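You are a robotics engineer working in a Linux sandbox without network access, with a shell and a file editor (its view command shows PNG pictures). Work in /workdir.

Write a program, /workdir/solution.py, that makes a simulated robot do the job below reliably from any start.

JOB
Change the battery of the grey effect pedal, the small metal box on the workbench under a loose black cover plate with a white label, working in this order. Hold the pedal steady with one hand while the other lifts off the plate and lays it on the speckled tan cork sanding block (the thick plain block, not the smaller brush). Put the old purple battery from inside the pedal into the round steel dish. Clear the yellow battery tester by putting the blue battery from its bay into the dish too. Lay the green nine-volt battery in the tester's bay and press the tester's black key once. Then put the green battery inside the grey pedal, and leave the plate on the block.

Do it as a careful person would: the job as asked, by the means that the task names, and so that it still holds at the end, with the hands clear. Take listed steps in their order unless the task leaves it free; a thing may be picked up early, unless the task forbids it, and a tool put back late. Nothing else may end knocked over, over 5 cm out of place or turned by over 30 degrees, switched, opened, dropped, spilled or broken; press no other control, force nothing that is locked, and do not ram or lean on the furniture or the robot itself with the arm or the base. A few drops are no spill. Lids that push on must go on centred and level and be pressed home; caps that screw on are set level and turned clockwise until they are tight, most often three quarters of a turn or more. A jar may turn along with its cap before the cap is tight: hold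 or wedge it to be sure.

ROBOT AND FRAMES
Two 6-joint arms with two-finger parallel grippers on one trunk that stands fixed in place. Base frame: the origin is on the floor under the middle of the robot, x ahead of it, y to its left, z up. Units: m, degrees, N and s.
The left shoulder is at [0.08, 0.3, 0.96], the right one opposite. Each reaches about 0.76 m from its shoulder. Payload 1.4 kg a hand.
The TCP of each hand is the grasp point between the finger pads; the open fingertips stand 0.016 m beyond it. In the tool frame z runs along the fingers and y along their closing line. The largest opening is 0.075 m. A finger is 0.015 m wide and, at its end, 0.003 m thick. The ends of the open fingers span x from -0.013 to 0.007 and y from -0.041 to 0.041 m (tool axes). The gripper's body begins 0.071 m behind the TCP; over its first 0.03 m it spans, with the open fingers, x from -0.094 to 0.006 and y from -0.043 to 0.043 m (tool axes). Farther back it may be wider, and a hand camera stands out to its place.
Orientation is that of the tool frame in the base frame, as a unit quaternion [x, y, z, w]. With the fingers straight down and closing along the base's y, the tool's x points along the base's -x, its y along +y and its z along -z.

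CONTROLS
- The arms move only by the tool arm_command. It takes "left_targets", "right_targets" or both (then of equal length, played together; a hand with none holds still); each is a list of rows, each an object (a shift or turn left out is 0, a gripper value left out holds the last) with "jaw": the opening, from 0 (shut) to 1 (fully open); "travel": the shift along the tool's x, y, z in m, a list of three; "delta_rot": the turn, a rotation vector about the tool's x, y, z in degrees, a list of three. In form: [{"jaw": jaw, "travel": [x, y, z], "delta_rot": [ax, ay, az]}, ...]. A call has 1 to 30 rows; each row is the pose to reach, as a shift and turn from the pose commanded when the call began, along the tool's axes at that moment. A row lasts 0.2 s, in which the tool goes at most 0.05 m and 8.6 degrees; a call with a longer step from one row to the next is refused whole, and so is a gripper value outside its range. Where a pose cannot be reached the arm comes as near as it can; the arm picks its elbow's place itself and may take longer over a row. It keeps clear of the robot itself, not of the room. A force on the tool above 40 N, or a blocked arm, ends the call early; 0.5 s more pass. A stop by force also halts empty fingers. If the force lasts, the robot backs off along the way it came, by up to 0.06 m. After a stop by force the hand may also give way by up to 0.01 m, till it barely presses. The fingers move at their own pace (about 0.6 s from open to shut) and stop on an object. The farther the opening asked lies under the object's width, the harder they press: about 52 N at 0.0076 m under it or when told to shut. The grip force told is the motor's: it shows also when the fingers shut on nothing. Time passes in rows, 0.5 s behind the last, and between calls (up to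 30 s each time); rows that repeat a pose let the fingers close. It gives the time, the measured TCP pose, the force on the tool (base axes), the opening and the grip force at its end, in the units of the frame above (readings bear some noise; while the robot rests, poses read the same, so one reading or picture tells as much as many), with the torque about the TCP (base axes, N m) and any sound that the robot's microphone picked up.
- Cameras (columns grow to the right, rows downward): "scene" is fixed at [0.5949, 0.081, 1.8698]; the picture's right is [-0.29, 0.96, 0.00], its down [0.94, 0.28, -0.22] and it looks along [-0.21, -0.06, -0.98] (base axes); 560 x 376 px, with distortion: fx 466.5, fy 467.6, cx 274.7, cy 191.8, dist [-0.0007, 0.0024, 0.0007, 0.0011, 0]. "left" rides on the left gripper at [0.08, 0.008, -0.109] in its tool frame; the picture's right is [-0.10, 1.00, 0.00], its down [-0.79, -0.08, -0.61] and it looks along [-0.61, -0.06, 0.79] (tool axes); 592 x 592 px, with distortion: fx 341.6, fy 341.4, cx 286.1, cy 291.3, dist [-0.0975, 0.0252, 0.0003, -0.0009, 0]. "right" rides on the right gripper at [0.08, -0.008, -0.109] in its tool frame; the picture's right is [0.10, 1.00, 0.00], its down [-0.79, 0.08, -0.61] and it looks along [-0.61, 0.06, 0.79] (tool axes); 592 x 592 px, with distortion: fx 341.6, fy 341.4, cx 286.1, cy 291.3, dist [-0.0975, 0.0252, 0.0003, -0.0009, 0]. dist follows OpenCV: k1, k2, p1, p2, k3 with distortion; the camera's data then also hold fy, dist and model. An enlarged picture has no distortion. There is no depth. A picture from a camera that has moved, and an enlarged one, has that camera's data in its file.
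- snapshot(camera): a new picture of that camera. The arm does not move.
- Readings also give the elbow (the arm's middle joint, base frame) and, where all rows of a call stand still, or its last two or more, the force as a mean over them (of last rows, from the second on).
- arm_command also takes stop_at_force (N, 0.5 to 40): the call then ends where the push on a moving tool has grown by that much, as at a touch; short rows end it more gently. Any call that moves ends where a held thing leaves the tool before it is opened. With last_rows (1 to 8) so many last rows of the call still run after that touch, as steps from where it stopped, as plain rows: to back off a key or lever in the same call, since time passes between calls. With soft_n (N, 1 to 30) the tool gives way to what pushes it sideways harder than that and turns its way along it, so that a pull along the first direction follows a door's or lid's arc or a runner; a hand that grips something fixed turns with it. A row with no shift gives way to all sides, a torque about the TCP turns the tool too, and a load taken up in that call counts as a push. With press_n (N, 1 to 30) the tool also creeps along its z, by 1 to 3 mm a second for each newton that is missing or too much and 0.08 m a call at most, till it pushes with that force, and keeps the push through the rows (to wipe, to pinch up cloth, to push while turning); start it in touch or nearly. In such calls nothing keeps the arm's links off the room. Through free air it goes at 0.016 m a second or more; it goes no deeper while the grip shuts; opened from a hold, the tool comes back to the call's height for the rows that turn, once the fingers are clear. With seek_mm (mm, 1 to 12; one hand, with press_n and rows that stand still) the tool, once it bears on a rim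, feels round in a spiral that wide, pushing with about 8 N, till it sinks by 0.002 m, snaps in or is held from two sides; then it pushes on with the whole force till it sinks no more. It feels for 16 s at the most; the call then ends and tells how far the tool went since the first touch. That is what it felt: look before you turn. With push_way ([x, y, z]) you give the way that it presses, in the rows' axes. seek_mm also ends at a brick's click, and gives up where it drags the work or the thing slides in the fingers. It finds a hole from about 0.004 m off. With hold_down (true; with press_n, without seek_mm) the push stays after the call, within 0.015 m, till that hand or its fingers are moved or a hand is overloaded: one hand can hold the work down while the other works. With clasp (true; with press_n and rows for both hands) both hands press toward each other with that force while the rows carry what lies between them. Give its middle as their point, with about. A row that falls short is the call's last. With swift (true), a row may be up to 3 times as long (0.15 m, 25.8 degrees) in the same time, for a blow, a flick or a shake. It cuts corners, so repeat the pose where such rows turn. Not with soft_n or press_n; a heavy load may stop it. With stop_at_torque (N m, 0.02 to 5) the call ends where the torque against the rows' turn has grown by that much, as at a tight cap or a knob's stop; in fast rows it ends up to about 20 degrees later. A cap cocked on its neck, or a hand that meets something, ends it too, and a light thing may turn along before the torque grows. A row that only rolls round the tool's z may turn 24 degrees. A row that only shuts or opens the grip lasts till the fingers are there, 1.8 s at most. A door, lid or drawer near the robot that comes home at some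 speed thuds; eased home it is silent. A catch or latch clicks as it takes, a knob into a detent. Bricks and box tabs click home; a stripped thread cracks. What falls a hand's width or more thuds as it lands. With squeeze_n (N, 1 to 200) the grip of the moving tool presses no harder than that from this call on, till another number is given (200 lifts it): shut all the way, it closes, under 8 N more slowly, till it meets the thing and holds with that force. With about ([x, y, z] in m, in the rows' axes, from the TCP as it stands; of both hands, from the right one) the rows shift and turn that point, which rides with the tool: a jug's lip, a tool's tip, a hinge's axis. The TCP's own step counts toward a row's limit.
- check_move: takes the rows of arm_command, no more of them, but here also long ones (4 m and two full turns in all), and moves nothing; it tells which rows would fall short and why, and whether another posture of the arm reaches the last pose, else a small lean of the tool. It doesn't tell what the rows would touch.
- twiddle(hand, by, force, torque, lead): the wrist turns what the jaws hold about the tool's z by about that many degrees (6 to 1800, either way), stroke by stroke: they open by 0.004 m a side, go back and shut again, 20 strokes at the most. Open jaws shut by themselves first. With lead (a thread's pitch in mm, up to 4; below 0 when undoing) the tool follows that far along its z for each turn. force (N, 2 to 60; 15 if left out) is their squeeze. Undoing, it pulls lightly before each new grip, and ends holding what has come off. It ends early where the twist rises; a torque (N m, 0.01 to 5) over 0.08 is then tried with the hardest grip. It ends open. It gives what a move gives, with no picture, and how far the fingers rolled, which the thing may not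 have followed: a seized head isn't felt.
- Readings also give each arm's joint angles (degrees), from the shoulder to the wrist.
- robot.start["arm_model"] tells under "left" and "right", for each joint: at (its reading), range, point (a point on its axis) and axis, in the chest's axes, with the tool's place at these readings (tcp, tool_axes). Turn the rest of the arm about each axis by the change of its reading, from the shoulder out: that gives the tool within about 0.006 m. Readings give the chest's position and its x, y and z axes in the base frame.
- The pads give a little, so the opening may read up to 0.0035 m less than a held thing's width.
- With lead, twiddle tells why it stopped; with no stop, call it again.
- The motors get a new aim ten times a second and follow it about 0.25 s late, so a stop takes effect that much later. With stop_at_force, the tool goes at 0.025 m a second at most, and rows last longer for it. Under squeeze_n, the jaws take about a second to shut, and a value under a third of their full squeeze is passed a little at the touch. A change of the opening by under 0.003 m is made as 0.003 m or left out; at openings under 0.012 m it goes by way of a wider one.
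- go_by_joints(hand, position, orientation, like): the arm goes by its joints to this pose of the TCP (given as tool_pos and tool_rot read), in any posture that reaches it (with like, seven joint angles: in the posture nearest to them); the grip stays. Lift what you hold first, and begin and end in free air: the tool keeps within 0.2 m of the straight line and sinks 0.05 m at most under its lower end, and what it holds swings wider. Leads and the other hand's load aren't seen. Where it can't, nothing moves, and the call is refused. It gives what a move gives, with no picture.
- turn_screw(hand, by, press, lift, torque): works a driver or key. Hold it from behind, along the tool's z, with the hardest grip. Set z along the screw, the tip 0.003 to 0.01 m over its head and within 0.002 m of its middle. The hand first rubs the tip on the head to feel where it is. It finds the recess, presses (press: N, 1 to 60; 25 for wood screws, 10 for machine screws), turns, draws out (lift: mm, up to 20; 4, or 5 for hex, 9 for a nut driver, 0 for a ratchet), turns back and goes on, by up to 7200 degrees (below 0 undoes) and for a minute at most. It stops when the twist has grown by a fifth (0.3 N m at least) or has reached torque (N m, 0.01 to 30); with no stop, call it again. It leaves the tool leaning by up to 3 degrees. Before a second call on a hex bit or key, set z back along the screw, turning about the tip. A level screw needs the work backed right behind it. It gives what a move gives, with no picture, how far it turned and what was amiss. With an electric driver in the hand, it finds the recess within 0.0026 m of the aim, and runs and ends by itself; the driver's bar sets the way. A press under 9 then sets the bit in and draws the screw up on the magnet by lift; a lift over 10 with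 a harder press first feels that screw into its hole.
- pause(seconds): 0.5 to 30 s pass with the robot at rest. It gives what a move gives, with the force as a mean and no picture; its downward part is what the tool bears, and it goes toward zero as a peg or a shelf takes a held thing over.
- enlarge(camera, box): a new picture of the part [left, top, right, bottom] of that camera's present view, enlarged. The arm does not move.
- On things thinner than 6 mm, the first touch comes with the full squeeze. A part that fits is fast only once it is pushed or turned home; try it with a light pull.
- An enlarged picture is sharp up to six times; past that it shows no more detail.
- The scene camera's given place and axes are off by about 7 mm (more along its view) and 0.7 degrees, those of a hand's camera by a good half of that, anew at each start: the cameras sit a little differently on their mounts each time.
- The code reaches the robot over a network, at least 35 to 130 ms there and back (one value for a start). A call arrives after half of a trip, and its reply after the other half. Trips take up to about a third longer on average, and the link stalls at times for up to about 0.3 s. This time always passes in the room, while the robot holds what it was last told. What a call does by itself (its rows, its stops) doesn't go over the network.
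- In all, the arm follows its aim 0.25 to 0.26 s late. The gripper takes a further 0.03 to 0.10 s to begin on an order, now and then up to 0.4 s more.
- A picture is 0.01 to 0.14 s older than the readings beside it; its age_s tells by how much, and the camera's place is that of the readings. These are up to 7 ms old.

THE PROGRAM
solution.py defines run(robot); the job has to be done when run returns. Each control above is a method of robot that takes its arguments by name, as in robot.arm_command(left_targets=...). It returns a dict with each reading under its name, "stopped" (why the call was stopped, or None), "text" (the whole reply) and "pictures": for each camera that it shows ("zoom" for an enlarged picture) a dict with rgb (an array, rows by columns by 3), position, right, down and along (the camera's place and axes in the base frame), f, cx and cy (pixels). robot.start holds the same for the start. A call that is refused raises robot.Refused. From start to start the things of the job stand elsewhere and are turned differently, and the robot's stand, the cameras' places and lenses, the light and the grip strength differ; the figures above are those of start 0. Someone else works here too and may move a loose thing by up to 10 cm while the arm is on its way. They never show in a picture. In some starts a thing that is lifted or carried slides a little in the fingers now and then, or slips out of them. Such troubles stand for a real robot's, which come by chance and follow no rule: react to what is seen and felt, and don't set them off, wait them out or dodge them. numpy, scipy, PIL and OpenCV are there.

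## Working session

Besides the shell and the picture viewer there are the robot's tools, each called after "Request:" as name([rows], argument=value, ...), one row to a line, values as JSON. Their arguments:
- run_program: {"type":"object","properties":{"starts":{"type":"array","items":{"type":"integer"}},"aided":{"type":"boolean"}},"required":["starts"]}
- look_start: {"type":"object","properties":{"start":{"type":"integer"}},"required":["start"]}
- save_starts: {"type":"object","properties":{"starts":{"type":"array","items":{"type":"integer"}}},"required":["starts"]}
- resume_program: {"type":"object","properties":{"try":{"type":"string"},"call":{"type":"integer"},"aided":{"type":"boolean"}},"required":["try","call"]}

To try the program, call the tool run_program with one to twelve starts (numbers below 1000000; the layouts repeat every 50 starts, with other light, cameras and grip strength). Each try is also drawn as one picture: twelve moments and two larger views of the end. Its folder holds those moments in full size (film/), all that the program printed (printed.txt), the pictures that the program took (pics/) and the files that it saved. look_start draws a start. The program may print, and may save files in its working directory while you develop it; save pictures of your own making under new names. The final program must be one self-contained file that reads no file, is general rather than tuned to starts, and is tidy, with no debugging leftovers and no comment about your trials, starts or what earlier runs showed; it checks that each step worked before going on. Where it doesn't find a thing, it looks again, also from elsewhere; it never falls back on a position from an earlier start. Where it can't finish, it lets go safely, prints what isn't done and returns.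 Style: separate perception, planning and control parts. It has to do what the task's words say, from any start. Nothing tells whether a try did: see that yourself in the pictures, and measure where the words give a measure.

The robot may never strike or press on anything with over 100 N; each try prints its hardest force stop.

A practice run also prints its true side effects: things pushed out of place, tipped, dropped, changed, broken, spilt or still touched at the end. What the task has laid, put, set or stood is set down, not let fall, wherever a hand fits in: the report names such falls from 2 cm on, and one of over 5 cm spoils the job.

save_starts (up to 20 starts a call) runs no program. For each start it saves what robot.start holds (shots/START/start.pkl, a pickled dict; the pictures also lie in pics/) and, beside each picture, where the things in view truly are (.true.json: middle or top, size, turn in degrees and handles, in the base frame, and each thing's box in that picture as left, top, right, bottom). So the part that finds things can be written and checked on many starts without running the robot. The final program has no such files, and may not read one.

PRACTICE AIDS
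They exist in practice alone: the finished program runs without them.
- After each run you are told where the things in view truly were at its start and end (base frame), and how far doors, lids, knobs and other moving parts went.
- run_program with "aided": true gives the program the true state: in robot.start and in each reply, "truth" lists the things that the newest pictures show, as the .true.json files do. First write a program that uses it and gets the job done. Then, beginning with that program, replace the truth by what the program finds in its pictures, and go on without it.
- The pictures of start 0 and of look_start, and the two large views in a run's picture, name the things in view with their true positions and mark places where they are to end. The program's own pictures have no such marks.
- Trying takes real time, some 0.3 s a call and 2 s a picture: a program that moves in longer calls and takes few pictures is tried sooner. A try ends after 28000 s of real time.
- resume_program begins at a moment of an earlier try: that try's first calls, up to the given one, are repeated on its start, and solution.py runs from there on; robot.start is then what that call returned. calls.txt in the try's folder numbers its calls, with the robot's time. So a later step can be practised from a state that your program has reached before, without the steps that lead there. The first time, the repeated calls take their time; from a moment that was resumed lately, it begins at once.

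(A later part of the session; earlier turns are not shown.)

```bash
cd /workdir && cat src/30_vision.py src/32_search.py
```

```text
# ======================================================================================
# Perception: pictures, and fitting shapes to them
# ======================================================================================

# How well the pose of a thing is known: from afar, from close by, after a touch, after a fall.
ROUGH, FINE = spread(4 * MM, 4, 0, 0), spread(0.8 * MM, 0.8, 0, 0)
TOUCHED, TUMBLED = spread(3 * MM, 4, 0.3 * MM, 0.3), spread(5 * MM, 10, 4 * MM, 14)


class View:
    """One picture with its lens, and the pose at which its camera is believed to be."""

    def __init__(self, picture, gains=1.0):
        self.rgb = np.float32(picture["rgb"] * gains)
        axes = np.array([picture["right"], picture["down"], picture["along"]]).T
        self.pose = Pose(picture["position"], Rotation.from_matrix(axes).as_matrix())
        self.focal = np.array([picture["f"], picture.get("fy", picture["f"])])
        self.centre = np.array([picture["cx"], picture["cy"]])
        self.dist = picture.get("dist", np.zeros(5))
        self.size = np.array(self.rgb.shape[1::-1])
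        self.covered = np.zeros(self.rgb.shape[:2], bool)
        self._cache = {}

    def project(self, points, pose=None):
        local = (pose or self.pose).local(points)
        depth = np.maximum(local[..., 2], 1e-3)
        x, y = np.clip(local[..., 0] / depth, -1e3, 1e3), np.clip(local[..., 1] / depth, -1e3, 1e3)
        k1, k2, p1, p2, k3 = self.dist
        r = np.minimum(x * x + y * y, 2.5)
        gain = 1 + r * (k1 + r * (k2 + r * k3))
        bent = (x * gain + 2 * p1 * x * y + p2 * (r + 2 * x * x),
                y * gain + 2 * p2 * x * y + p1 * (r + 2 * y * y))
        return np.stack(bent, -1) * self.focal + self.centre

    def shows(self, pixels, border=4):
        inside = ((pixels > border) & (pixels < self.size - 1 - border)).all(-1)
        u, v = np.moveaxis(np.clip(pixels, 0, self.size - 1).astype(int), -1, 0)
        return inside & ~self.covered[v, u]

    def cover(self, points, radii):
        """Mark the hull of these balls as hidden."""
        depth = self.pose.local(points)[:, 2]
        ahead = depth > 0.02
        if ahead.any():
            ring = np.exp(1j * np.arange(8) * np.pi / 4).view(float).reshape(-1, 2)
            rims = (self.project(points[ahead])[:, None]
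                    + ring * (radii[ahead] * self.focal[0] / depth[ahead])[:, None, None])
            hull = cv2.convexHull(np.int32(np.clip(rims, -5000, 5000)).reshape(-1, 2))
            cv2.fillConvexPoly(self.covered.view(np.uint8), hull, 1)

    def balance(self):
        """Take the colour cast out of the picture, going by the bench's wood; gives the gains."""
        bench = np.mgrid[0.36:0.7:0.005, -0.4:0.4:0.005, BENCH:1].reshape(3, -1).T
        pixels = self.project(bench)
        u, v = pixels[self.shows(pixels)].astype(int).T
        ratios = self.rgb[v, u] / np.maximum(self.rgb[v, u, 1:2], 1)
        wood = ratios[(ratios[:, 0] - ratios[:, 2] > 0.15) & (self.rgb[v, u, 1] > 50)]
        gains = np.clip(WOOD / np.median(wood, 0), 0.8, 1.2) ** 0.65 if len(wood) > 200 else 1.0
        self.rgb, self._cache = np.float32(self.rgb * gains), {}
        return gains

    def channel(self, name):
        if name not in self._cache:
            self._cache[name] = np.float32(CHANNELS[name](cv2.GaussianBlur(self.rgb, (0, 0), 0.7)))
        return self._cache[name]

    def sample(self, image, pixels):
        pixels = np.float32(np.clip(pixels, -1e4, 1e4))
        return cv2.remap(image, pixels[..., 0], pixels[..., 1], cv2.INTER_LINEAR,
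                         borderMode=cv2.BORDER_REPLICATE)

    def response(self, channel, sector, shrink):
        """How much of an edge faces the way of `sector` (of 16), in a shrunk picture."""
        key = (channel, sector, shrink)
        if key not in self._cache:
            if (channel, shrink) not in self._cache:
                small = cv2.resize(self.channel(channel), None, fx=1 / shrink, fy=1 / shrink,
                                   interpolation=cv2.INTER_AREA)
                self._cache[channel, shrink] = [cv2.Sobel(small, cv2.CV_32F, *d) / 4
                                                for d in ((1, 0), (0, 1))]
            gx, gy = self._cache[channel, shrink]
            c, s = math.cos(sector * np.pi / 8), math.sin(sector * np.pi / 8)
            edge = np.clip((gx * c + gy * s - np.abs(gy * c - gx * s) - 0.04) / 0.45, 0, 1)
            edge = cv2.GaussianBlur(cv2.dilate(edge, np.ones((2, 2)), anchor=(0, 0)), (0, 0), 0.8)
            self._cache[key] = edge
        return self._cache[key]


class Thing:
    """A shape with the pose at which it is believed to be (None while that is unknown)."""

    def __init__(self, name, shape, pose=None):
        self.name, self.shape, self.pose = name, shape, pose
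        self.doubt, self.held, self.fell = ROUGH, False, False

    @property
    def measured(self):
        return self.pose is not None and self.doubt[0, 0] < (2 * MM) ** 2

    def at(self, pose):
        return Thing(self.name, self.shape, pose)


def in_sight(view, camera, points, things):
    """Which of the points are in the picture and not hidden by one of the things."""
    keep = view.shows(view.project(points, camera)) & (camera.local(points)[:, 2] > 0.03)
    for thing in things:
        if keep.any():
            keep[keep] = ~thing.shape.blocks(thing.pose.local(camera.p), thing.pose.local(points[keep]))
    return keep


class Edges:
    """The edge samples of a thing that a camera should see."""

    def __init__(self, view, camera, thing, others=()):
        rows, pose = thing.shape.rows, thing.pose
        points = pose(rows[:, 0:3])
        tangent, face, side = (rows[:, k:k + 3] @ pose.R.T for k in (3, 6, 9))
        sight = unit(camera.p - points)
        facing, siding = (face * sight).sum(1), (side * sight).sum(1)
        rounded = rows[:, 12] >= 0
        outward = unit(np.cross(tangent, sight))
        outward *= np.sign((outward * (face + side)).sum(1))[:, None]
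        points += outward * np.maximum(rows[:, 12:13], 0)
        side = np.where(rounded[:, None], outward, side)
        keep = np.where(rounded, facing * siding < 0, facing > 0.12)
        self.possible = max(1, keep.sum())
        keep[keep] = in_sight(view, camera, points[keep], [thing, *others])
        self.points, self.pixels = points[keep], view.project(points[keep], camera)
        self.along = unit(view.project(self.points + tangent[keep] * 1e-4, camera) - self.pixels)
        across = view.project(self.points + side[keep] * 1e-4, camera) - self.pixels
        self.normal = self.along[:, ::-1] * [1, -1]
        self.normal *= (np.sign((self.normal * across).sum(1)) * rows[keep, 14])[:, None]
        self.channels = rows[keep, 13].astype(int)

    def __len__(self):
        return len(self.points)

    def match(self, view, reach):
        """Offset along each normal to the likeliest edge in the picture, and its strength."""
        steps = np.arange(-math.ceil(reach) - 2.0, math.ceil(reach) + 2.5, 0.5)
        line = self.pixels[:, None] + steps[:, None] * self.normal[:, None]
        profile = np.zeros(line.shape[:2])
        for index in np.unique(self.channels):
            mine, image = self.channels == index, view.channel(CHANNEL_NAMES[index])
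            profile[mine] = np.mean([view.sample(image, line[mine] + k * self.along[mine, None])
                                     for k in (-1.5, 0.0, 1.5)], 0)
        rise = profile[:, 4:] - profile[:, :-4]
        left, mid, right, steps = rise[:, :-2], rise[:, 1:-1], rise[:, 2:], steps[3:-3]
        worth = np.sqrt(np.maximum(mid, 0)) * np.exp(-0.5 * (steps / reach) ** 2)
        best = np.argmax(worth * ((mid >= left) & (mid > right)), 1)
        a, b, c = (v[np.arange(len(best)), best] for v in (left, mid, right))
        peak = (b >= a) & (b > c)
        offset = steps[best] + 0.25 * (c - a) / np.maximum(2 * b - a - c, 1e-6) * peak
        return offset, np.clip((b - 0.04) / 0.16, 0, 1) * peak


class Fit:
    """Joint fit of a camera's pose and of things' poses to the edges in one picture.

    `subjects` pairs each thing with the covariance of its pose; `others` only hide edges.
    """

    def __init__(self, view, camera_spread, subjects, others=(), camera=None):
        self.view, self.others = view, list(others)
        self.priors = [camera or view.pose] + [thing.pose for thing, _ in subjects]
        self.spreads = [camera_spread] + [cov for _, cov in subjects]
        self.things = [thing for thing, _ in subjects]
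        self.poses = list(self.priors)
        self.matched, self.seen, self.shown, self.cost = {}, {}, {}, 0.0
        self.information = self._prior()[0]

    @property
    def camera(self):
        return self.poses[0]

    def _index(self, thing):
        return 1 + [subject.name for subject in self.things].index(thing.name)

    def pose_of(self, thing):
        return self.poses[self._index(thing)]

    def covariance(self, thing=None):
        """What doubt is left about a thing's pose, or about the camera's."""
        k = 0 if thing is None else 6 * self._index(thing)
        return np.linalg.inv(self.information)[k:k + 6, k:k + 6]

    def _placed(self):
        return [thing.at(pose) for thing, pose in zip(self.things, self.poses[1:])]

    def _beside(self, thing):
        return [other for other in self._placed() + self.others if other.name != thing.name]

    def edges(self):
        return [Edges(self.view, self.camera, thing, self._beside(thing)) for thing in self._placed()]

    def colouring(self, thing):
        """The share of a battery's visible faces that have its colour."""
        grid = np.mgrid[-1:1:13j, -1:1:7j, -1:1:5j].reshape(3, -1).T
        normals = np.where(np.abs(grid) == 1, grid, 0)
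        pose, face = self.pose_of(thing), np.abs(normals).sum(1) == 1
        points = pose(grid[face] * (thing.shape.extent - X * 1.5 * MM) - X * 1.5 * MM)
        facing = np.maximum((normals[face] @ pose.R.T * unit(self.camera.p - points)).sum(1), 0)
        facing *= in_sight(self.view, self.camera, points, self._beside(thing))
        colours = self.view.sample(self.view.rgb, self.view.project(points, self.camera)[None])
        return tint(colours, thing.shape.colour)[0] @ facing / max(facing.sum(), 1.0)

    def _slopes(self, points, k):
        """Pixel motion of points on thing k for a twist of the camera and of that thing."""
        pixels = self.view.project(points, self.camera)
        shift = np.stack([(self.view.project(points + a * 1e-5, self.camera) - pixels) / 1e-5
                          for a in np.eye(3)], -1)
        slopes = np.zeros((len(points), 2, 6 * len(self.poses)))
        for index, sign in ((0, -1), (k + 1, 1)):
            arm = (points - self.poses[index].p)[:, None]
            slopes[..., 6 * index:6 * index + 6] = sign * np.concatenate(
                [shift, np.cross(arm, shift)], -1)
        return slopes

    def _prior(self):
        weight = np.zeros((6 * len(self.poses),) * 2)
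        for k, cov in enumerate(self.spreads):
            weight[6 * k:6 * k + 6, 6 * k:6 * k + 6] = np.linalg.inv(cov)
        return weight, np.concatenate([a.twist_to(b) for a, b in zip(self.priors, self.poses)])

    def _step(self, slopes, offsets, weights):
        weight, drift = self._prior()
        self.information = slopes.T @ (slopes * weights[:, None]) + weight
        step = np.linalg.solve(self.information, slopes.T @ (offsets * weights) - weight @ drift)
        self.poses = [pose.nudged(twist) for pose, twist in zip(self.poses, step.reshape(-1, 6))]

    def refine(self, reaches=(7, 5, 4, 3, 2, 1.5, 1.5)):
        for reach in reaches:
            parts = []
            for k, edges in enumerate(self.edges()):
                if len(edges):
                    offset, strength = edges.match(self.view, reach)
                    slopes = np.einsum("ni,nij->nj", edges.normal, self._slopes(edges.points, k))
                    parts.append((slopes, offset,
                                  strength / (1 + (2 * offset / reach) ** 2) / (0.6 + 0.4 * reach) ** 2))
            if parts:
                self._step(*map(np.concatenate, zip(*parts)))
        for thing, edges in zip(self.things, self.edges()):
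            good = 0.0
            if len(edges):
                offset, strength = edges.match(self.view, 2.0)
                slack = 1.0 + 0.35 * MM * self.view.focal[0] / np.linalg.norm(
                    edges.points - self.camera.p, axis=1)
                good = (strength * np.exp(-0.5 * (offset / slack) ** 2)).sum()
            self.matched[thing.name], self.seen[thing.name] = good, len(edges)
            self.shown[thing.name] = len(edges) / edges.possible
        weight, drift = self._prior()
        self.cost = drift @ weight @ drift
        return self

    def quality(self, thing):
        """The share of the thing's visible edges that the picture bears out."""
        return self.matched[thing.name] / max(self.seen[thing.name], 12)

    def search(self, draws=24, keep=3):
        """Refine from the best of several starts, each slid over the picture to fit."""
        random = np.random.default_rng(0)
        roots = [np.linalg.cholesky(cov) for cov in self.spreads]
        edges = self.edges()
        if not sum(map(len, edges)):
            return self.refine(())
        slopes = np.concatenate([self._slopes(e.points, k) for k, e in enumerate(edges)]).mean(0)
        wander = slopes @ np.linalg.inv(self._prior()[0]) @ slopes.T
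        radius = float(np.clip(3 * math.sqrt(np.linalg.eigvalsh(wander)[-1]), 8, 150))
        extent = np.ptp(np.concatenate([e.pixels for e in edges]), axis=0).max()
        shrink = int(np.clip(extent / 45, 1, 4))
        starts = []
        for draw in range(draws):
            self.poses = [prior.nudged(root @ random.normal(size=6) * (draw > 0))
                          for prior, root in zip(self.priors, roots)]
            self._slide(edges, None)
            found = self.edges()
            score, shift = self._best_shift(found, radius, shrink)
            if score > 0:
                self._slide(found, shift)
                weight, drift = self._prior()
                starts.append((score - 0.3 * drift @ weight @ drift, draw, self.poses))
        results = []
        for poses in [self.priors] + [s[2] for s in sorted(starts, reverse=True)[:keep]]:
            self.poses = poses
            self.refine((2 * shrink + 2, 1.5 * shrink + 1.5, 4, 3, 2))
            merit = sum(self.matched.values()) - 0.25 * sum(self.seen.values()) - 0.5 * self.cost
            results.append((merit, len(results), self.poses))
        self.poses = max(results)[2]
        return self.refine((3, 2, 1.5, 1.5))

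    def _slide(self, edges, shift):
        """Move the poses so that the edges land `shift` pixels on (None: where `edges` were)."""
        slopes, offsets = [], []
        for k, e in enumerate(edges):
            if len(e):
                points = e.points if shift is not None else self.poses[k + 1](
                    self.priors[k + 1].local(e.points))
                slopes.append(self._slopes(points, k))
                offsets.append(e.pixels - self.view.project(points, self.camera)
                               + (0 if shift is None else shift))
        slopes, offsets = np.concatenate(slopes), np.concatenate(offsets)
        if shift is None:
            slopes, offsets = slopes.mean(0), offsets.mean(0)
            cov = np.linalg.inv(self._prior()[0])
            step = cov @ slopes.T @ np.linalg.solve(slopes @ cov @ slopes.T + np.eye(2), offsets)
            self.poses = [p.nudged(t) for p, t in zip(self.poses, step.reshape(-1, 6))]
        else:
            self._step(slopes.reshape(-1, slopes.shape[-1]), offsets.ravel(),
                       np.full(offsets.size, 0.1))

    def _best_shift(self, edges, radius, shrink):
        r = math.ceil(radius / shrink)
        score = np.zeros((2 * r + 1, 2 * r + 1), np.float32)
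        for e in edges:
            sectors = np.round(np.arctan2(e.normal[:, 1], e.normal[:, 0]) * 8 / np.pi).astype(int) % 16
            for (u, v), sector, channel in zip((e.pixels // shrink).astype(int), sectors, e.channels):
                patch = self.view.response(CHANNEL_NAMES[channel], sector, shrink)[
                    max(v - r, 0):v + r + 1, max(u - r, 0):u + r + 1]
                top, left = max(r - v, 0), max(r - u, 0)
                score[top:top + patch.shape[0], left:left + patch.shape[1]] += patch
        v, u = np.unravel_index(score.argmax(), score.shape)
        return float(score[v, u]), np.array([u - r, v - r], float) * shrink


# ======================================================================================
# Perception: finding a thing anywhere on the bench
# ======================================================================================

class Overhead:
    """A picture redrawn as a map of a level plane (rows along x, columns along y)."""

    CORNER, CELLS, CELL = np.array([0.20, -0.48]), (260, 480), 2 * MM

    def __init__(self, view, camera, z):
        fine = np.stack(np.indices(2 * np.array(self.CELLS)), -1) * self.CELL / 2 + self.CORNER
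        points = np.concatenate([fine - self.CELL / 4, np.full(fine.shape[:2] + (1,), z)], -1)
        pixels = view.project(points, camera)
        sight = unit(points - camera.p)
        self.valid = view.shows(pixels) & (sight @ camera.R[:, 2] > 0.3) & (sight[..., 2] < -0.2)
        self.rgb, self.z = view.sample(view.rgb, pixels), z
        self._looks = {}

    def _coarse(self, image):
        return cv2.resize(np.float32(image), self.CELLS[::-1], interpolation=cv2.INTER_AREA)

    def look(self, name):
        """How much each cell has of a look, from 0 to 1."""
        if name not in self._looks:
            self._looks[name] = self._coarse(self._look(name) * self.valid)
        return self._looks[name]

    def _look(self, name):
        if name == "valid":
            return self.valid
        rgb = cv2.GaussianBlur(self.rgb, (0, 0), 1.0)
        if name in TINTS:
            return tint(rgb, name)
        warm, yellow, light = CHANNELS["warm"](rgb), CHANNELS["yellow"](rgb), rgb.mean(-1)
        bench = self.valid & (warm > 0.5)
        if not bench.any():
            return np.zeros_like(light)
        wood_warm, wood_yellow, wood_light = (np.median(v[bench]) for v in (warm, yellow, light))
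        tan, light = ramp(warm / wood_warm, 0.45, 0.7), light / wood_light
        if name == "yellow":
            return ramp(yellow - wood_yellow, 0.35, 0.7)
        if name == "wood":
            return tan * ramp(yellow - wood_yellow, 0.7, 0.35)
        if name == "dark":
            return ramp(light, 0.9, 0.65) * (1 - tan)
        if name == "pale":
            return ramp(light, 0.55, 0.85) * (1 - tan)
        blue = cv2.GaussianBlur(self.rgb[..., 1:].mean(-1), (0, 0), 0.8) / wood_light
        bends = [np.abs(cv2.filter2D(blue, -1, np.outer(*k))) for k in itertools.permutations(
            ([0, 0, 0, 1, 0, 0, 0], [-1, 0, 0, 2, 0, 0, -1]))]
        rough = cv2.medianBlur(np.float32(cv2.blur(np.minimum(*bends), (5, 5))), 5)
        return ramp(rough / np.median(rough[bench]), 1.5, 3.5) * tan * ramp(light, 0.6, 0.9)

    def spots(self, shape, count=4):
        """The places where the shape's patches fit best: (score, x, y, yaw), best first."""
        reach = int(np.linalg.norm(shape.extent[:2]) / self.CELL) + 12
        u, v = np.mgrid[-reach:reach + 1, -reach:reach + 1] * self.CELL / MM
        yaws = np.arange(0, shape.period, 15)
        scores = np.zeros((len(yaws), *self.CELLS), np.float32)
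        for score, c, s in zip(scores, np.cos(np.radians(yaws)), np.sin(np.radians(yaws))):
            x, y = c * u + s * v, c * v - s * u
            for look, weight, area, hole in shape.patches:
                mask = np.float32(area(x, y) & ~hole(x, y))
                total, seen = (cv2.filter2D(self.look(name), -1, mask / mask.sum(),
                                            borderType=cv2.BORDER_CONSTANT) for name in (look, "valid"))
                score += weight * total / np.maximum(seen, 0.7 if weight > 0 else 0.2)
        found = []
        for _ in range(count):
            k, i, j = np.unravel_index(scores.argmax(), scores.shape)
            found.append((float(scores[k, i, j]), *(self.CORNER + self.CELL * np.array([i, j])), yaws[k]))
            near = np.hypot(*(np.indices(self.CELLS).T - (i, j)).T) * self.CELL < shape.extent[0]
            scores[(np.abs(wrap(yaws - yaws[k], shape.period)) <= 45)[:, None, None] & near] = -1
        return found
```

```bash
cd /workdir && cat src/34_scene.py
```

```text
# ======================================================================================
# Perception: keeping track of the things
# ======================================================================================

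class Scene:
    """Where the things of the job are believed to be."""

    def __init__(self):
        self.pedal, self.plate = Thing("pedal", pedal_shape()), Thing("plate", plate_shape())
        self.tester, self.block = Thing("tester", tester_shape()), Thing("block", block_shape())
        self.dish = Thing("dish", dish_shape())
        self.purple, self.blue, self.green = self.batteries = [
            Thing(f"{colour} battery", battery_shape(colour)) for colour in ("purple", "blue", "green")]
        self.things = [self.plate, self.pedal, self.tester, self.block, self.dish, *self.batteries]
        self.opened = False

    def standing(self, *but):
        return [t for t in self.things if t.pose is not None and not t.held and t not in but]

    def exposed(self):
        """The things worth looking for: not those in a hand or under the plate."""
        hidden = self.block if self.opened else self.purple
        return [thing for thing in self.things if not thing.held and thing is not hidden]

    def support(self, xy, *but):
        """The height of the uppermost surface at a place."""
        heights = BENCH + np.arange(140) * 0.5 * MM
        column = np.c_[np.tile(xy[:2], (len(heights), 1)), heights]
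        solid = [heights[t.shape.distance(t.pose.local(column)) < 0.2 * MM] for t in self.standing(*but)]
        return np.concatenate([[BENCH], *solid]).max()

    def skyline(self, xy, radius, *but):
        """The top of the tallest thing within a radius of a place."""
        tops = [BENCH]
        for thing in self.standing(*but):
            beside = np.abs(thing.pose.local([*xy[:2], thing.pose.p[2]])) - thing.shape.extent
            if np.linalg.norm(np.maximum(beside, 0)) < radius:
                tops.append(thing.pose(thing.shape.balls[:, :3])[:, 2].max())
        return max(tops)

    def settled(self, thing):
        """The pose in which a thing that was let go just over a surface comes to lie."""
        axes, half = upright(thing)
        frame = thing.pose @ axes
        middle = (*frame.p[:2], self.support(frame.p, thing) + half[2])
        return Pose(middle, turn(Z, frame.yaw)) @ axes.inverse()

    @staticmethod
    def borne_out(fit, thing, margin=0.0):
        if fit.seen[thing.name] < 14:
            return False
        if thing.shape.colour is None:
            return fit.quality(thing) >= 0.52 + margin
        return fit.quality(thing) >= 0.6 + margin and fit.colouring(thing) > 0.3

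    def track(self, view, camera_spread, screens=(), close=True):
        """Match a picture with the beliefs; gives the fit, the things in it, and those missing.

        Only a close picture moves a belief. `screens` are further things that hide others.
        """
        others = self.standing() + list(screens)
        subjects = [t for t in self.standing() if len(Edges(view, view.pose, t, others)) >= 14
                    and not (close and np.linalg.norm(t.pose.p - view.pose.p) > 0.42)]
        fit, missing = None, []
        while subjects:
            last, fit = fit, Fit(view, camera_spread,
                                 [(t, t.doubt if close else t.doubt + ROUGH) for t in subjects],
                                 [t for t in others if t not in subjects])
            if last is None:
                fit.search()
            else:
                fit.poses = [last.camera] + [last.pose_of(thing) for thing in subjects]
                fit.refine((3, 2, 1.5, 1.5))
            found = [thing for thing in subjects if self.borne_out(fit, thing)]
            missing += [t for t in subjects if t not in found and fit.quality(t) < 0.35
                        and fit.seen[t.name] >= 20 and fit.shown[t.name] > 0.4]
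            if found == subjects:
                level = np.diag([0, 0, 1, 1, 1, 0])
                for thing in found * close:
                    thing.pose, thing.doubt = fit.pose_of(thing), FINE + level @ fit.covariance(thing) @ level
                return fit, found, missing
            subjects = found
        return None, [], missing

    def find(self, thing, view, camera, screens=(), margin=0.0):
        """Look for a thing all over a picture; tells whether it was there."""
        others, best = self.standing(thing) + list(screens), (0, None)
        for pose, doubt in self._guesses(thing, view, camera):
            fit = Fit(view, spread(0, 0), [(thing.at(pose), doubt)], others, camera)
            fit.search(draws=16 if doubt is TUMBLED else 8, keep=2)
            merit = (fit.quality(thing) * min(1, 0.7 + fit.shown[thing.name] / 2) - 0.004 * fit.cost
                     - 0.1 * (doubt is TUMBLED))
            if merit > best[0] and fit.shown[thing.name] > 0.3 and self.borne_out(fit, thing, margin):
                best = merit, fit
                if merit > 0.85:
                    break
        if best[1] is None:
            return False
        thing.pose, thing.doubt = best[1].pose_of(thing), ROUGH + best[1].covariance(thing)
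        if thing is self.pedal and self.plate.pose is not None and not self.opened:
            if thing.pose.local(self.plate.pose.p)[0] > 0:
                thing.pose = thing.pose @ Pose(R=turn(Z, 180))
        return True

    def _guesses(self, thing, view, camera):
        """Poses that the thing may have in a picture, each with its spread."""
        shape, level = thing.shape, spread(4 * MM, 6, 0, 0)
        loose = thing in self.batteries or (thing is self.plate and self.opened)
        if thing.pose is not None:
            yield thing.pose, thing.doubt + level
        else:
            yield from ((pose, level) for pose in self._first_guesses(thing))
        floor = BENCH + (0.01 if loose else 2 * self.pedal.shape.foot * (thing is self.plate))
        top = floor + shape.foot + shape.extent[2]
        spots = [spot for spot in Overhead(view, camera, top).spots(shape) if spot[0] > 0.25]
        if not loose:
            yield from ((Pose((x, y, floor + shape.foot), turn(Z, yaw)), level) for _, x, y, yaw in spots)
            return
        sides = [np.eye(3), turn(X, 90), turn(Y, 90), turn(Y, -90)] if shape.colour else [np.eye(3)]
        for side, (_, x, y, yaw) in itertools.product(sides, spots[:3]):
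            height = np.abs(side[2]) @ shape.extent
            sight = np.array([x, y, top]) - camera.p
            ray = camera.p + np.outer((np.arange(0.95, BENCH - MM, -2 * MM) + height - camera.p[2])
                                      / sight[2], sight)
            middle = next(p for p in ray if p[2] - height <= self.support(p, thing) + 1.1 * MM)
            middle[2] = self.support(middle, thing) + height
            yield Pose(middle, turn(Z, yaw) @ side), level
            if middle[2] > ray[-1, 2] + 3 * MM:
                yield Pose(ray[-1], turn(Z, yaw) @ side), level
            if side is sides[0]:
                yield Pose(middle + Z * 5 * MM, turn(Z, yaw)), TUMBLED

    def _first_guesses(self, thing):
        """Where the task's words put a thing: under the plate, in the pedal or in the bay."""
        if thing is self.pedal and self.plate.pose is not None:
            under = Pose([*self.plate.pose.p[:2], BENCH + thing.shape.foot], turn(Z, self.plate.pose.yaw))
            return [under @ Pose(X * x * MM) for x in (24, -24, 12, -12, 0)]
        if thing is self.purple and self.pedal.pose is not None:
            return [self.pedal.pose @ Pose(COMPARTMENT + Z * thing.shape.foot, turn(Z, -90))]
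        if thing is self.blue and self.tester.pose is not None:
            return [self.tester.pose @ Pose(BAY + Z * thing.shape.foot)]
        return []

    @staticmethod
    def read_print(battery, view, camera):
        """Turn the belief about a battery end for end if the print on its face says so."""
        word = np.array([(x, y, 8.5) for x in (-16, -14, -12, -10, 9, 11, 13) for y in (3, 4.5, 6)]) * MM
        pose = battery.pose @ Pose(R=turn(X, 180 * (battery.pose.R[2, 2] < -0.5)))
        poses = pose, pose @ Pose(X * -3 * MM, turn(Z, 180))
        pixels = np.array([view.project(pose(word), camera) for pose in poses])
        shown = view.shows(pixels).all(0)
        if shown.sum() >= 8 and pose.R[:, 2] @ unit(camera.p - pose.p) > 0.3:
            here, there = view.sample(view.rgb.min(-1), pixels[:, shown]).mean(1)
            battery.pose = poses[int(there > 1.1 * here)]

    @staticmethod
    def bare_places(view, camera):
        """Places on the bare bench, each with its distance from anything else in the picture."""
        chart = Overhead(view, camera, BENCH)
        valid = chart.look("valid") > 0.5
        bare = cv2.medianBlur(np.uint8((chart.look("wood") > 0.5) | ~valid), 5)
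        room = cv2.distanceTransform(bare, cv2.DIST_L2, 5) * chart.CELL * valid
        return [(chart.CORNER + chart.CELL * np.array([i, j]), room[i, j])
                for i in range(40, 200, 8) for j in range(110, 370, 8) if room[i, j] > 0.028]


class Calibration:
    """Where a tool truly is: offsets of the joints and a twist, learned from its camera."""

    def __init__(self, model):
        self.model, self.state, self.last = model, np.zeros(12), None
        self.cov = np.zeros((12, 12))
        self.cov[:6, :6] = np.diag(np.square([0.3, 0.7, 0.9, 1.3, 1.3, 2.0]))
        self.cov[6:, 6:] = spread(11 * MM, 1.0, 6 * MM)

    def pose(self, q):
        return self.model.forward(q + self.state[:6])[0].nudged(self.state[6:])

    def solve(self, poses):
        """Joint readings at which the tool truly has these poses, and their margins."""
        back = Rotation.from_rotvec(-self.state[9:]).as_matrix()
        q, margin = self.model.inverse(poses.p.reshape(-1, 3) - self.state[6:9],
                                       back @ poses.R.reshape(-1, 3, 3))
        shape = poses.p.shape[:-1]
        return (q - self.state[:6]).reshape(*shape, 6), margin.reshape(shape)

    def _slopes(self, q, point):
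        tool, slopes = self.model.slopes(q + self.state[:6])
        slopes = np.hstack([slopes, np.eye(6)])
        slopes[:3] += np.cross(slopes[3:].T, point - self.pose(q).p).T
        return slopes

    def expect(self, q, camera):
        """The spread of the camera's pose; it has grown with the way since the last picture."""
        way = 1.0 if self.last is None else min(1.0, np.linalg.norm(q - self.last) / 30)
        self.cov[6:, 6:] += spread((0.6 + 1.0 * way) * MM, 0.08 + 0.3 * way)
        self.last, slopes = q, self._slopes(q, camera.p)
        return slopes @ self.cov @ slopes.T

    def learn(self, q, fit):
        slopes = self._slopes(q, fit.priors[0].p)
        before, after = slopes @ self.cov @ slopes.T, fit.covariance()
        gain = self.cov @ slopes.T @ np.linalg.inv(before)
        self.state = self.state + gain @ fit.priors[0].twist_to(fit.camera)
        self.cov = self.cov - gain @ (before - after) @ gain.T
```

```bash
cd /workdir && cat src/40_arm_model.py src/41_goals.py src/42_grasps.py
```

```text
# ======================================================================================
# Planning: the arm's geometry
# ======================================================================================

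class Kinematics:
    """A turret, three pitch joints in one plane, a wrist that swings out of it, and a roll."""

    def __init__(self, model, chest):
        self.joints = [k for k, axis in enumerate(model["axis"]) if np.linalg.norm(axis) > 0.5]
        self.at = np.array(model["at"])[self.joints]
        self.limits = np.array(model["range"])[self.joints]
        self.points = chest(np.array(model["point"])[self.joints])
        self.axes = unit(np.array(model["axis"])[self.joints] @ chest.R.T)
        self.tool = chest @ Pose(model["tcp"],
                                 Rotation.from_matrix(np.array(model["tool_axes"]).T).as_matrix())
        wrist = self.points[5] + self.axes[5] * (self.axes[5] @ (self.points[4] - self.points[5]))
        self.wrist_in_tool = self.tool.local(wrist)
        outward = np.cross(self.axes[1], Z)
        shoulder, elbow, knuckle, centre = (
            complex((p - self.points[0]) @ outward, p[2]) for p in (*self.points[1:4], wrist))
        self.shoulder, self.links = shoulder, np.array([elbow - shoulder, knuckle - elbow])
        self.last_link = centre - knuckle
        self.signs = np.array([np.sign(self.axes[0, 2]), 1, 1, 1,
                               np.sign(np.cross(self.axes[4], self.tool.R[:, 2]) @ self.axes[1]),
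                               np.sign(self.axes[5] @ self.tool.R[:, 2])])
        self.pitch_at = np.angle(complex(self.tool.R[:, 2] @ outward, self.tool.R[2, 2]))
        self.zero = self._angles(self.tool.p[None], self.tool.R[None])[0][0]

    def forward(self, q):
        """The tool's pose, and a point on each joint's axis with that axis."""
        moved, points, axes = Pose(), [], []
        for point, axis, angle in zip(self.points, self.axes, q - self.at):
            points.append(moved(point))
            axes.append(moved.R @ axis)
            R = turn(axis, angle)
            moved = moved @ Pose(point - R @ point, R)
        return moved @ self.tool, np.array(points), np.array(axes)

    def slopes(self, q):
        """The tool's pose, and its twist for a degree of each joint."""
        tool, points, axes = self.forward(q)
        return tool, np.radians(np.vstack([np.cross(axes, tool.p - points).T, axes.T]))

    def _angles(self, p, R):
        wrist = p + R @ self.wrist_in_tool
        flat = (wrist - self.points[0]) * [1, 1, 0]
        outward = unit(flat)
        normal, along = np.cross(Z, outward), R[:, :, 2]
        pitch = np.arctan2(along[:, 2], (along * outward).sum(1))
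        span = (np.linalg.norm(flat, axis=1) + 1j * wrist[:, 2] - self.shoulder
                - self.last_link * np.exp(1j * (pitch - self.pitch_at)))
        a, b = np.abs(self.links)
        cosine = (np.abs(span) ** 2 + a * a - b * b) / (2 * a * np.abs(span))
        upper = a * np.exp(1j * (np.angle(span) + np.arccos(np.clip(cosine, -1, 1))))
        first, second = -np.angle(upper), -np.angle(span - upper)
        hinge = np.cross(along, normal)
        angles = np.stack([np.arctan2(outward[:, 1], outward[:, 0]), first, second - first,
                           -pitch - second, np.arcsin((along * normal).sum(1)),
                           np.arctan2((hinge * R[:, :, 1]).sum(1), -(hinge * R[:, :, 0]).sum(1))], 1)
        return np.degrees(angles), np.abs(cosine) - 1

    def inverse(self, p, R):
        """Joint angles for arrays of poses, and how many degrees each keeps from its limits."""
        angles, excess = self._angles(p, R)
        middle = self.limits.mean(1)
        q = middle + wrap(self.at + self.signs * (angles - self.zero) - middle)
        margin = np.minimum(q - self.limits[:, 0], self.limits[:, 1] - q).min(1)
        return q, np.minimum(margin, -excess * 600)


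def finger_section(z):
    """Back edge (x) and thickness of a finger at z along the tool, in mm."""
    return (np.interp(z, [-55, -48, -32, 16], [-94, -72, -49, -5]),
            np.interp(z, [-62, -14, 16], [23, 7, 3]))


@functools.lru_cache(64)
def hand_balls(opening, side):
    """Balls (x, y, z, radius) that cover a hand, in its tool frame; the fingers are points."""
    half, balls = opening / MM / 2, []
    for z in (*np.arange(16, -21, -3), -26, -33, -40, -48, -55):
        back, thick = finger_section(z)
        for x, y, s in itertools.product(np.linspace(6.5, back, 3 if z > -10 else 5),
                                         (0, thick), (1, -1)):
            balls.append((x, s * (half + y), z, 0))
    wide = max(half + 17, 32)
    balls += [(x, y, -76, 18) for x in np.linspace(-80, -8, 4) for y in np.linspace(-wide, wide, 5)]
    balls += [(-44, 0, z, 36) for z in (-115, -145, -175, -205)]
    balls += [(x, 0, -124, 12) for x in (0, 20, 40, 60)] + [(88, 8 * side, -122, 22)]
    return np.array(balls) * MM


def clearance(balls, pose, things, cap=0.03, floor=True):
    """The least gap between balls carried at `pose` and the things or the bench."""
    points, radii = pose(balls[:, :3]), balls[:, 3]
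    gap = min(cap, (points[:, 2] - radii).min() - BENCH) if floor else cap
    for thing in things:
        local = thing.pose.local(points)
        near = (np.abs(local) < thing.shape.extent + (radii + gap)[:, None]).all(1) if gap > 0 else []
        if np.any(near):
            gap = min(gap, (thing.shape.distance(local[near]) - radii[near]).min())
    return gap


def hand_shape(opening, side):
    """A hand as boxes, for the other hand to keep away from."""
    half, shape = opening / MM / 2, Shape()
    for low, high in ((-4, 16), (-24, -4), (-42, -24), (-58, -42)):
        back, thick = finger_section(low)
        shape.box((back, 6.5), (-half - thick, half + thick), (low, high))
    shape.box((-98, 10), (-max(half + 35, 50), max(half + 35, 50)), (-96, -58))
    shape.box((-85, -5), (-40, 40), (-260, -96)).box((-5, 70), (-10, 10), (-136, -112))
    return shape.box((68, 108), (8 * side - 20, 8 * side + 20), (-142, -102)).done()


# ======================================================================================
# Planning: where things are to go
# ======================================================================================

class Goal:
    """Where a thing may be set down, in the frame of an anchor, and whether it is there.

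    It may be let go tilted (degrees) or a little high (mm), at a cost. `flat` asks for a thing
    that lies on its broad face.
    """

    tilts, drops, tolerance, flat = (-16, -8, 8, 16), (0, 3, 6), 1.0 * MM, False

    def __init__(self, scene, anchor):
        self.scene, self.anchor, self._spots = scene, anchor, None

    def forget(self):
        self._spots = None

    def spots(self, thing):
        """Costs and poses of the thing at the moment of letting go."""
        if self._spots is None:
            costs, spots = [], []
            leans = [(0, 0), *itertools.product(self.tilts, (0, 1))]
            for (cost, rest), (tilt, axis) in itertools.product(self.rests(thing), leans):
                spot = rest @ Pose(R=turn(upright(thing.at(rest))[0].R[:, axis], tilt))
                sunk = lowest(thing.shape.balls, rest) - lowest(thing.shape.balls, spot)
                costs += [cost + (tilt / 12) ** 2 + drop / 6 for drop in self.drops]
                spots += [spot.raised(sunk + drop * MM) for drop in self.drops]
            self._spots = np.array(costs), Pose.stack(spots)
        return self._spots

    @staticmethod
    def lying(thing, x, y, floor, yaw):
        """The thing with the same face up as now, and its length turned by `yaw`."""
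        axes, half = upright(thing)
        length = axes.R[np.argmax(np.abs(axes.R[:, :2]) @ half[:2]), :2]
        yaw -= math.degrees(math.atan2(length[1], length[0]))
        return Pose((x, y, floor + half[2]), turn(Z, yaw)) @ axes.inverse()

    def crowding(self, thing, rest, room):
        """A cost that grows as the thing comes within `room` of others."""
        gap = clearance(thing.shape.balls, self.anchor.pose @ rest,
                        self.scene.standing(thing, self.anchor), room, floor=False)
        return 2 * (1 - gap / room) ** 2 if gap > 2 * MM else np.inf

    def offset(self, thing):
        return self.anchor.pose.local(thing.pose.p)


class OnBlock(Goal):
    tilts, drops, tolerance = (-5, 5), (0,), 2.0 * MM

    def rests(self, thing):
        for yaw, x, y in itertools.product(range(0, 360, 30), (0, -10, 10), (0, -3, 3)):
            rest = self.lying(thing, x * MM, y * MM, self.anchor.shape.extent[2], yaw)
            cost = (yaw % 180 > 0) * 2.5 + abs(x) / 12 + abs(y) / 8 + self.crowding(thing, rest, 0.01)
            if cost < np.inf:
                yield cost, rest

    def met(self, thing):
        return (np.abs(self.offset(thing) - Z * 0.0165) < [0.03, 0.018, 0.006]).all()


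class InDish(Goal):
    drops, tolerance = (0,), 3 * MM

    def rests(self, thing):
        places = [(0, 0)] + [26 * MM * turn(Z, angle)[:2, 0] for angle in range(0, 360, 45)]
        for (x, y), yaw in itertools.product(places, range(0, 360, 30)):
            rest = self.lying(thing, x, y, DishShape.BOTTOM * MM, yaw)
            far = np.linalg.norm(rest(thing.shape.balls[:, :3])[:, :2], axis=1).max()
            cost = (max(0, 1 - (DishShape.FLOOR * MM - far) / 0.012) + 1.5 * (x == y == 0)
                    + self.crowding(thing, rest, 0.015))
            if cost < np.inf:
                yield cost, rest

    def met(self, thing):
        offset = self.offset(thing)
        return np.linalg.norm(offset[:2]) < DishShape.FLOOR * MM - 0.006 and offset[2] < 0.02


class InBay(Goal):
    tilts, flat = (-7, 7), True

    def rests(self, thing):
        """Best with the terminals toward the tester's contacts."""
        return [(0.0, self.lying(thing, *BAY, 0)), (9.0, self.lying(thing, *BAY, 180))]

    def met(self, thing):
        return (np.abs(self.offset(thing) - BAY - Z * 0.0085) < [0.007, 0.007, 0.003]).all()


class InPedal(Goal):
    flat = True

    def rests(self, thing):
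        """Best the same way round as the old battery lay."""
        return [(cost, self.lying(thing, *COMPARTMENT, yaw)) for cost, yaw in ((0.0, -90), (1.0, 90))]

    def met(self, thing):
        return (np.abs(self.offset(thing) - Z * 0.002) < [0.05, 0.026, 0.008]).all()


class OnBench(Goal):
    """Bare places (cost, xy, yaw) at which to change the grip or the hand."""

    tilts, drops, tolerance = (-8, 8), (0,), 3 * MM

    def __init__(self, scene, places):
        super().__init__(scene, Thing("bench", None, Pose(Z * BENCH)))
        self.places = places

    def rests(self, thing):
        for cost, xy, yaw in self.places:
            rest = self.lying(thing, *xy, 0, yaw)
            cost += self.crowding(thing, rest, 0.012)
            if cost < np.inf:
                yield cost, rest


class RolledFlat(OnBench):
    """Bare places at which to lay a thing that stands on a narrow face onto a broad one."""

    tilts = (-28, -14, 14, 28)

    def rests(self, thing):
        for side in (0, 180):
            yield from super().rests(thing.at(Pose(thing.pose.p, turn(X, side))))
# ======================================================================================
# Planning: grasps, places and routes
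# ======================================================================================

SAFE_HEIGHT = BENCH + 0.062
TIP = np.array([0.75, 0.0, 16.0]) * MM
Move = collections.namedtuple("Move", "cost hand anchor tool opening")
Move.__doc__ = "A tool pose in the frame of the thing `anchor`, and the opening to go with it."


@functools.lru_cache(None)
def fingertips(pitch, depth, level):
    """The tool pose whose fingers reach `depth` below z = 0, centred on x = 0 at z = -level."""
    R = lean(0, pitch)
    outline = np.array([(6.5, 0, -40), (6.5, 0, 16), (-5, 0, 16), (-49, 0, -32)]) * MM @ R.T
    height = -depth - outline[:, 2].min()
    above = outline[:, 2] + height + level
    crossings = [np.interp(0, sorted(above[k:k + 2]), outline[k:k + 2, 0][np.argsort(above[k:k + 2])])
                 for k in range(3) if above[k] * above[k + 1] < 0]
    return Pose((-np.mean(crossings), 0, height), R)


def upright(thing):
    """A turn that renames the thing's axes so that z points up, and its half sizes then."""
    up = int(np.argmax(np.abs(thing.pose.R[2])))
    order = [(up + 1) % 3, (up + 2) % 3, up]
    R = np.eye(3)[:, order] * ([1, 1, 1] if thing.pose.R[2, up] > 0 else [1, -1, -1])
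    return Pose(R=R), thing.shape.extent[order]


def grasps(thing, few=False):
    """Ways to take a box from above: their costs, and the tool's poses in the box's frame."""
    axes, half = upright(thing)
    thin, costs, grips = half[2] < 3 * MM, [], []
    depths = {9: 0, 2.5: 3} if thin else {7: 0.3} if few else {11: 0, 8: 0.15, 6: 0.5, 4.5: 1.0}
    for quarter in range(4):
        length, width = half[quarter % 2], 2 * half[1 - quarter % 2]
        if width > OPENING - 2 * MM:
            continue
        frame = axes @ Pose(R=turn(Z, 90 * quarter))
        shifts = np.arange(-52, 53, 2) if thin else (0, -7, 7) if length > 0.02 and not few else (0,)
        for pitch, (depth, cost), shift in itertools.product(range(-30, 55, 5), depths.items(), shifts):
            tool = fingertips(pitch, depth * MM, min(half[2], depth * MM / 2))
            costs.append(cost + (pitch / 50) ** 2 + (0.012 if thin else 0.04) * abs(shift))
            grips.append(frame @ tool.shifted((shift * MM, 0, half[2])))
    return np.array(costs), Pose.stack(grips)


def width_at(thing, grip):
    return 2 * thing.shape.extent[np.argmax(np.abs(grip.R[:, 1]))]


def openings(thing, grip, spares):
    return {min(OPENING, round(width_at(thing, grip) + spare * MM, 3)) for spare in spares}


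def lowest(balls, pose):
    return (pose(balls[:, :3])[:, 2] - balls[:, 3]).min()


class Planner:
    """Chooses tool poses that an arm reaches with room around the hand."""

    RELAY = 2.5

    def __init__(self, scene):
        self.scene, self.setbacks, self.places = scene, [], []

    def headroom(self, pose, balls, *but):
        """How far to raise a pose for its balls to be over everything near it."""
        return max(0.0, self.scene.skyline(pose.p, 0.04, *but) + 6 * MM - lowest(balls, pose))

    def lift(self, thing, pose):
        return max(0.02, self.headroom(pose, thing.shape.balls, thing))

    @staticmethod
    def strain(hand, tools, lift):
        """The cost of nearing the arm's limits at each pose or on the way up from it."""
        margin = np.minimum(*(hand.calibration.solve(tools.raised(z))[1] for z in (0, lift)))
        return np.where(margin > 4, np.maximum(22 - margin, 0) ** 2 / 220, np.inf)

    def wariness(self, tools):
        """The cost of being like a tool pose that led to a mishap."""
        return sum(2.5 * np.exp(-((tools.p - failed.p) ** 2).sum(-1) / 0.02 ** 2
                                - ((tools.R - failed.R) ** 2).sum((-2, -1)) / 0.3)
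                   for failed in self.setbacks)

    def ranked(self, hand, anchor, costs, tools, lift, obstacles, widths, limit=np.inf):
        """Moves in the order of their cost, which grows as the gaps beside the hand narrow.

        `tools` are in the anchor's frame; `widths(tool)` gives the openings to choose from.
        """
        placed = anchor.pose @ tools
        costs, ready = costs + self.strain(hand, placed, lift) + self.wariness(placed), []
        for k in np.argsort(costs)[:400]:
            while ready and ready[0][0] <= costs[k]:
                yield heapq.heappop(ready)[2]
            if costs[k] >= limit:
                break
            options = [(np.inf, 0)]
            for opening in widths(tools[k]):
                balls = hand_balls(opening, hand.sign)
                gap = clearance(balls, placed[k].raised(3 * MM), obstacles, 7 * MM) / MM
                if gap > 0.7 and clearance(balls, placed[k], obstacles, MM) > -0.2 * MM:
                    options.append((costs[k] + (7 - gap) ** 2 / 12, opening))
            cost, opening = min(options)
            if cost < limit:
                heapq.heappush(ready, (cost, k, Move(cost, hand, anchor, tools[k], opening)))
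        for _, _, move in sorted(ready):
            yield move

    def picks(self, hand, thing, costs, grips, screens=(), limit=np.inf):
        obstacles = [t for t in self.scene.standing() if t.name != thing.name] + [thing, *screens]
        return self.ranked(hand, thing, costs, grips, self.lift(thing, thing.pose), obstacles,
                           lambda grip: openings(thing, grip, (5, 8, 14)), limit)

    def place(self, hand, thing, grip, goal, screens=(), limit=np.inf):
        """The best way to set down a thing held at `grip` (the tool's pose in its frame)."""
        costs, spots = goal.spots(thing)
        if not len(costs):
            return None
        lift = self.lift(thing, goal.anchor.pose @ spots[0])
        return next(self.ranked(hand, goal.anchor, costs, spots @ grip, lift,
                                self.scene.standing(thing) + list(screens),
                                lambda _: openings(thing, grip, (4, 10)), limit), None)

    def transfer(self, hands, thing, goal, screens=()):
        """The best pick that also lets the hand set the thing down at the goal, or None."""
        choice, limit, options = None, np.inf, grasps(thing)
        for hand in hands:
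            for pick in self.picks(hand, thing, *options, screens):
                if pick.cost >= limit:
                    break
                place = self.place(hand, thing, pick.tool, goal, screens, limit - pick.cost)
                if place:
                    limit = pick.cost + place.cost
                    choice = pick._replace(cost=limit)
        return choice

    def stops(self, near=None):
        """Bare places on the bench, in all headings; if `near` a place, only the best few."""
        places = [(4 * max(0, 1 - room / 0.06) + (0 if near is None else 8 * np.linalg.norm(xy - near[:2])), xy)
                  for xy, room in self.places]
        places = sorted(places, key=lambda place: place[0])[:None if near is None else 24]
        return [(cost, xy, yaw) for cost, xy in places for yaw in range(0, 360, 30)]

    def relay(self, hands, thing, goal, limit):
        """A stop on the bench that gets the thing to the goal in two carries, or None.

        The first carry may have begun.
        """
        costs, grips = grasps(thing, few=True)
        carrier = next((hand for hand in hands if hand.load is thing), None)
        if carrier:
            costs, grips = np.r_[costs, np.inf], Pose.stack([*grips, carrier.grip])
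        legs = np.full((2, len(hands), len(costs)), np.inf)
        for (h, hand), k in itertools.product(enumerate(hands), np.flatnonzero(costs < np.inf)):
            first = carrier is None and next(self.picks(hand, thing, costs[k:k + 1], grips[k:k + 1]), None)
            second = self.place(hand, thing, grips[k], goal, limit=8)
            legs[:, h, k] = first.cost if first else np.inf, costs[k] + second.cost if second else np.inf
        if carrier:
            legs[0, hands.index(carrier), -1] = 0.0
        stops, bench = self.stops(), OnBench(self.scene, [])
        if not stops:
            return None
        rests = Pose.stack([bench.lying(thing, *xy, 0, yaw) for _, xy, yaw in stops])
        placed = bench.anchor.pose @ rests
        strains = np.array([self.strain(hand, placed[:, None] @ grips, 0.03) for hand in hands])
        bounds = [self.RELAY + stop[0] for stop in stops] + (legs[:, :, None] + strains).min((1, 3)).sum(0)
        choice = None
        for k in np.argsort(bounds)[:250]:
            if bounds[k] >= limit:
                break
            cost = self.RELAY + stops[k][0] + bench.crowding(thing, rests[k], 0.012)
            for leg in legs:
                moves = [next(self.picks(hand, thing.at(placed[k]), leg[h], grips, limit=limit - cost), None)
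                         for h, hand in enumerate(hands) if cost < limit]
                cost += min([move.cost for move in moves if move], default=np.inf)
            if cost < limit:
                limit, choice = cost, OnBench(self.scene, [stops[k]])
        return choice

    def next_carry(self, hands, thing, goal, screens, detours):
        """The pick to make next and its goal, which may be a stop on the way; or None."""
        if goal.flat and abs(thing.pose.R[2, 2]) < 0.7 and detours < 3:
            stop = RolledFlat(self.scene, self.stops(thing.pose.p))
            pick = self.transfer(hands, thing, stop)
            if pick:
                return pick, stop
        goal.forget()
        pick = self.transfer(hands, thing, goal, screens)
        limit = np.inf if pick is None else pick.cost - 2 * detours
        if thing.shape.colour and limit > 6:
            stop = self.relay(hands, thing, goal, limit)
            if stop is None and pick is None:
                stop = OnBench(self.scene, self.stops(np.array([0.45, 0.0])))
            first = stop and self.transfer(hands, thing, stop)
            if first:
                return first, stop
        return pick and (pick, goal)

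    def set_down(self, hands, carrier, stop, goal, screens):
        """Where and how the carrier can put its load: as planned, or else as best it can."""
        thing = carrier.load
        choices = (lambda: stop, lambda: goal,
                   lambda: thing.shape.colour and self.relay(hands, thing, goal, np.inf),
                   lambda: OnBench(self.scene, self.stops(thing.pose.p)))
        for choice in filter(None, (choose() for choose in choices)):
            choice.forget()
            move = self.place(carrier, thing, carrier.grip, choice, screens)
            if move:
                return move, choice
        return None

    def hold(self, hand):
        """A pinch on a corner of the pedal's wall that the plate leaves free."""
        costs, tools = [], []
        for sx, sy, skew, pitch, way in itertools.product(
                (1, -1), (1, -1), (-15, -8, 0, 8, 15), range(10, 55, 5), (90, -90)):
            corner = Pose(np.array([56.2 * sx, 32.2 * sy, 24]) * MM,
                          turn(Z, math.degrees(math.atan2(sy, sx)) + way + skew))
            costs.append((skew / 15) ** 2 + (pitch / 50) ** 2)
            tools.append(corner @ fingertips(pitch, 9 * MM, 0.0))
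        return next(self.ranked(hand, self.scene.pedal, np.array(costs), Pose.stack(tools), 0.02,
                                self.scene.standing(), lambda _: (0.022, 0.026)), None)

    def press(self, hand):
        """The shut fingertips on the middle of the tester's key."""
        tester = self.scene.tester
        yaws, pitches = np.mgrid[-60:61:15, 5:50:5].reshape(2, -1)
        tools = Pose.stack([Pose(KEY, turn(Z, yaw - tester.pose.yaw)) @ fingertips(pitch, 0.0, -MM)
                            for yaw, pitch in zip(yaws, pitches)])
        return next(self.ranked(hand, tester, (pitches / 30) ** 2 + (yaws / 150) ** 2, tools, 0.02,
                                self.scene.standing(tester), lambda _: (0.0,)), None)

    @staticmethod
    def viewpoint(hand, point, distance, swing=0.0):
        """Joint angles from which the hand's camera has a good look at a point, or None."""
        bearing = math.degrees(math.atan2(*(point - hand.drive.model.points[0])[1::-1]))
        for share, pitch in itertools.product((1, 0), range(0, 45, 4)):
            R = lean(0.6 * bearing + share * swing, pitch)
            tool = Pose(point - R @ [0.028, 0, distance], R)
            q, margin = hand.calibration.solve(
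                tool.raised(max(0, SAFE_HEIGHT + 0.015 - lowest(hand.balls(), tool))))
            if margin > 10:
                return q
        return None

    @staticmethod
    def route(hand, goal, screens):
        """Joint waypoints to a place above `goal`, raised at the shoulder till the way is clear."""
        balls = hand.balls()

        def risen(q, height):
            while lowest(balls, hand.calibration.pose(q)) < height and q[1] > -60:
                q = q - np.eye(6)[1] * 0.4
            return q
        for height in SAFE_HEIGHT + np.arange(16) * 0.008:
            a, b = risen(hand.drive.q, height), risen(goal, height)
            poses = [hand.calibration.pose(a + (b - a) * share) for share in np.linspace(0, 1, 15)]
            if all(lowest(balls, pose) > SAFE_HEIGHT - 2 * MM
                   and clearance(balls, pose, screens) > 4 * MM for pose in poses[1:-1]):
                break
        return [a, b, risen(goal, SAFE_HEIGHT)]
```

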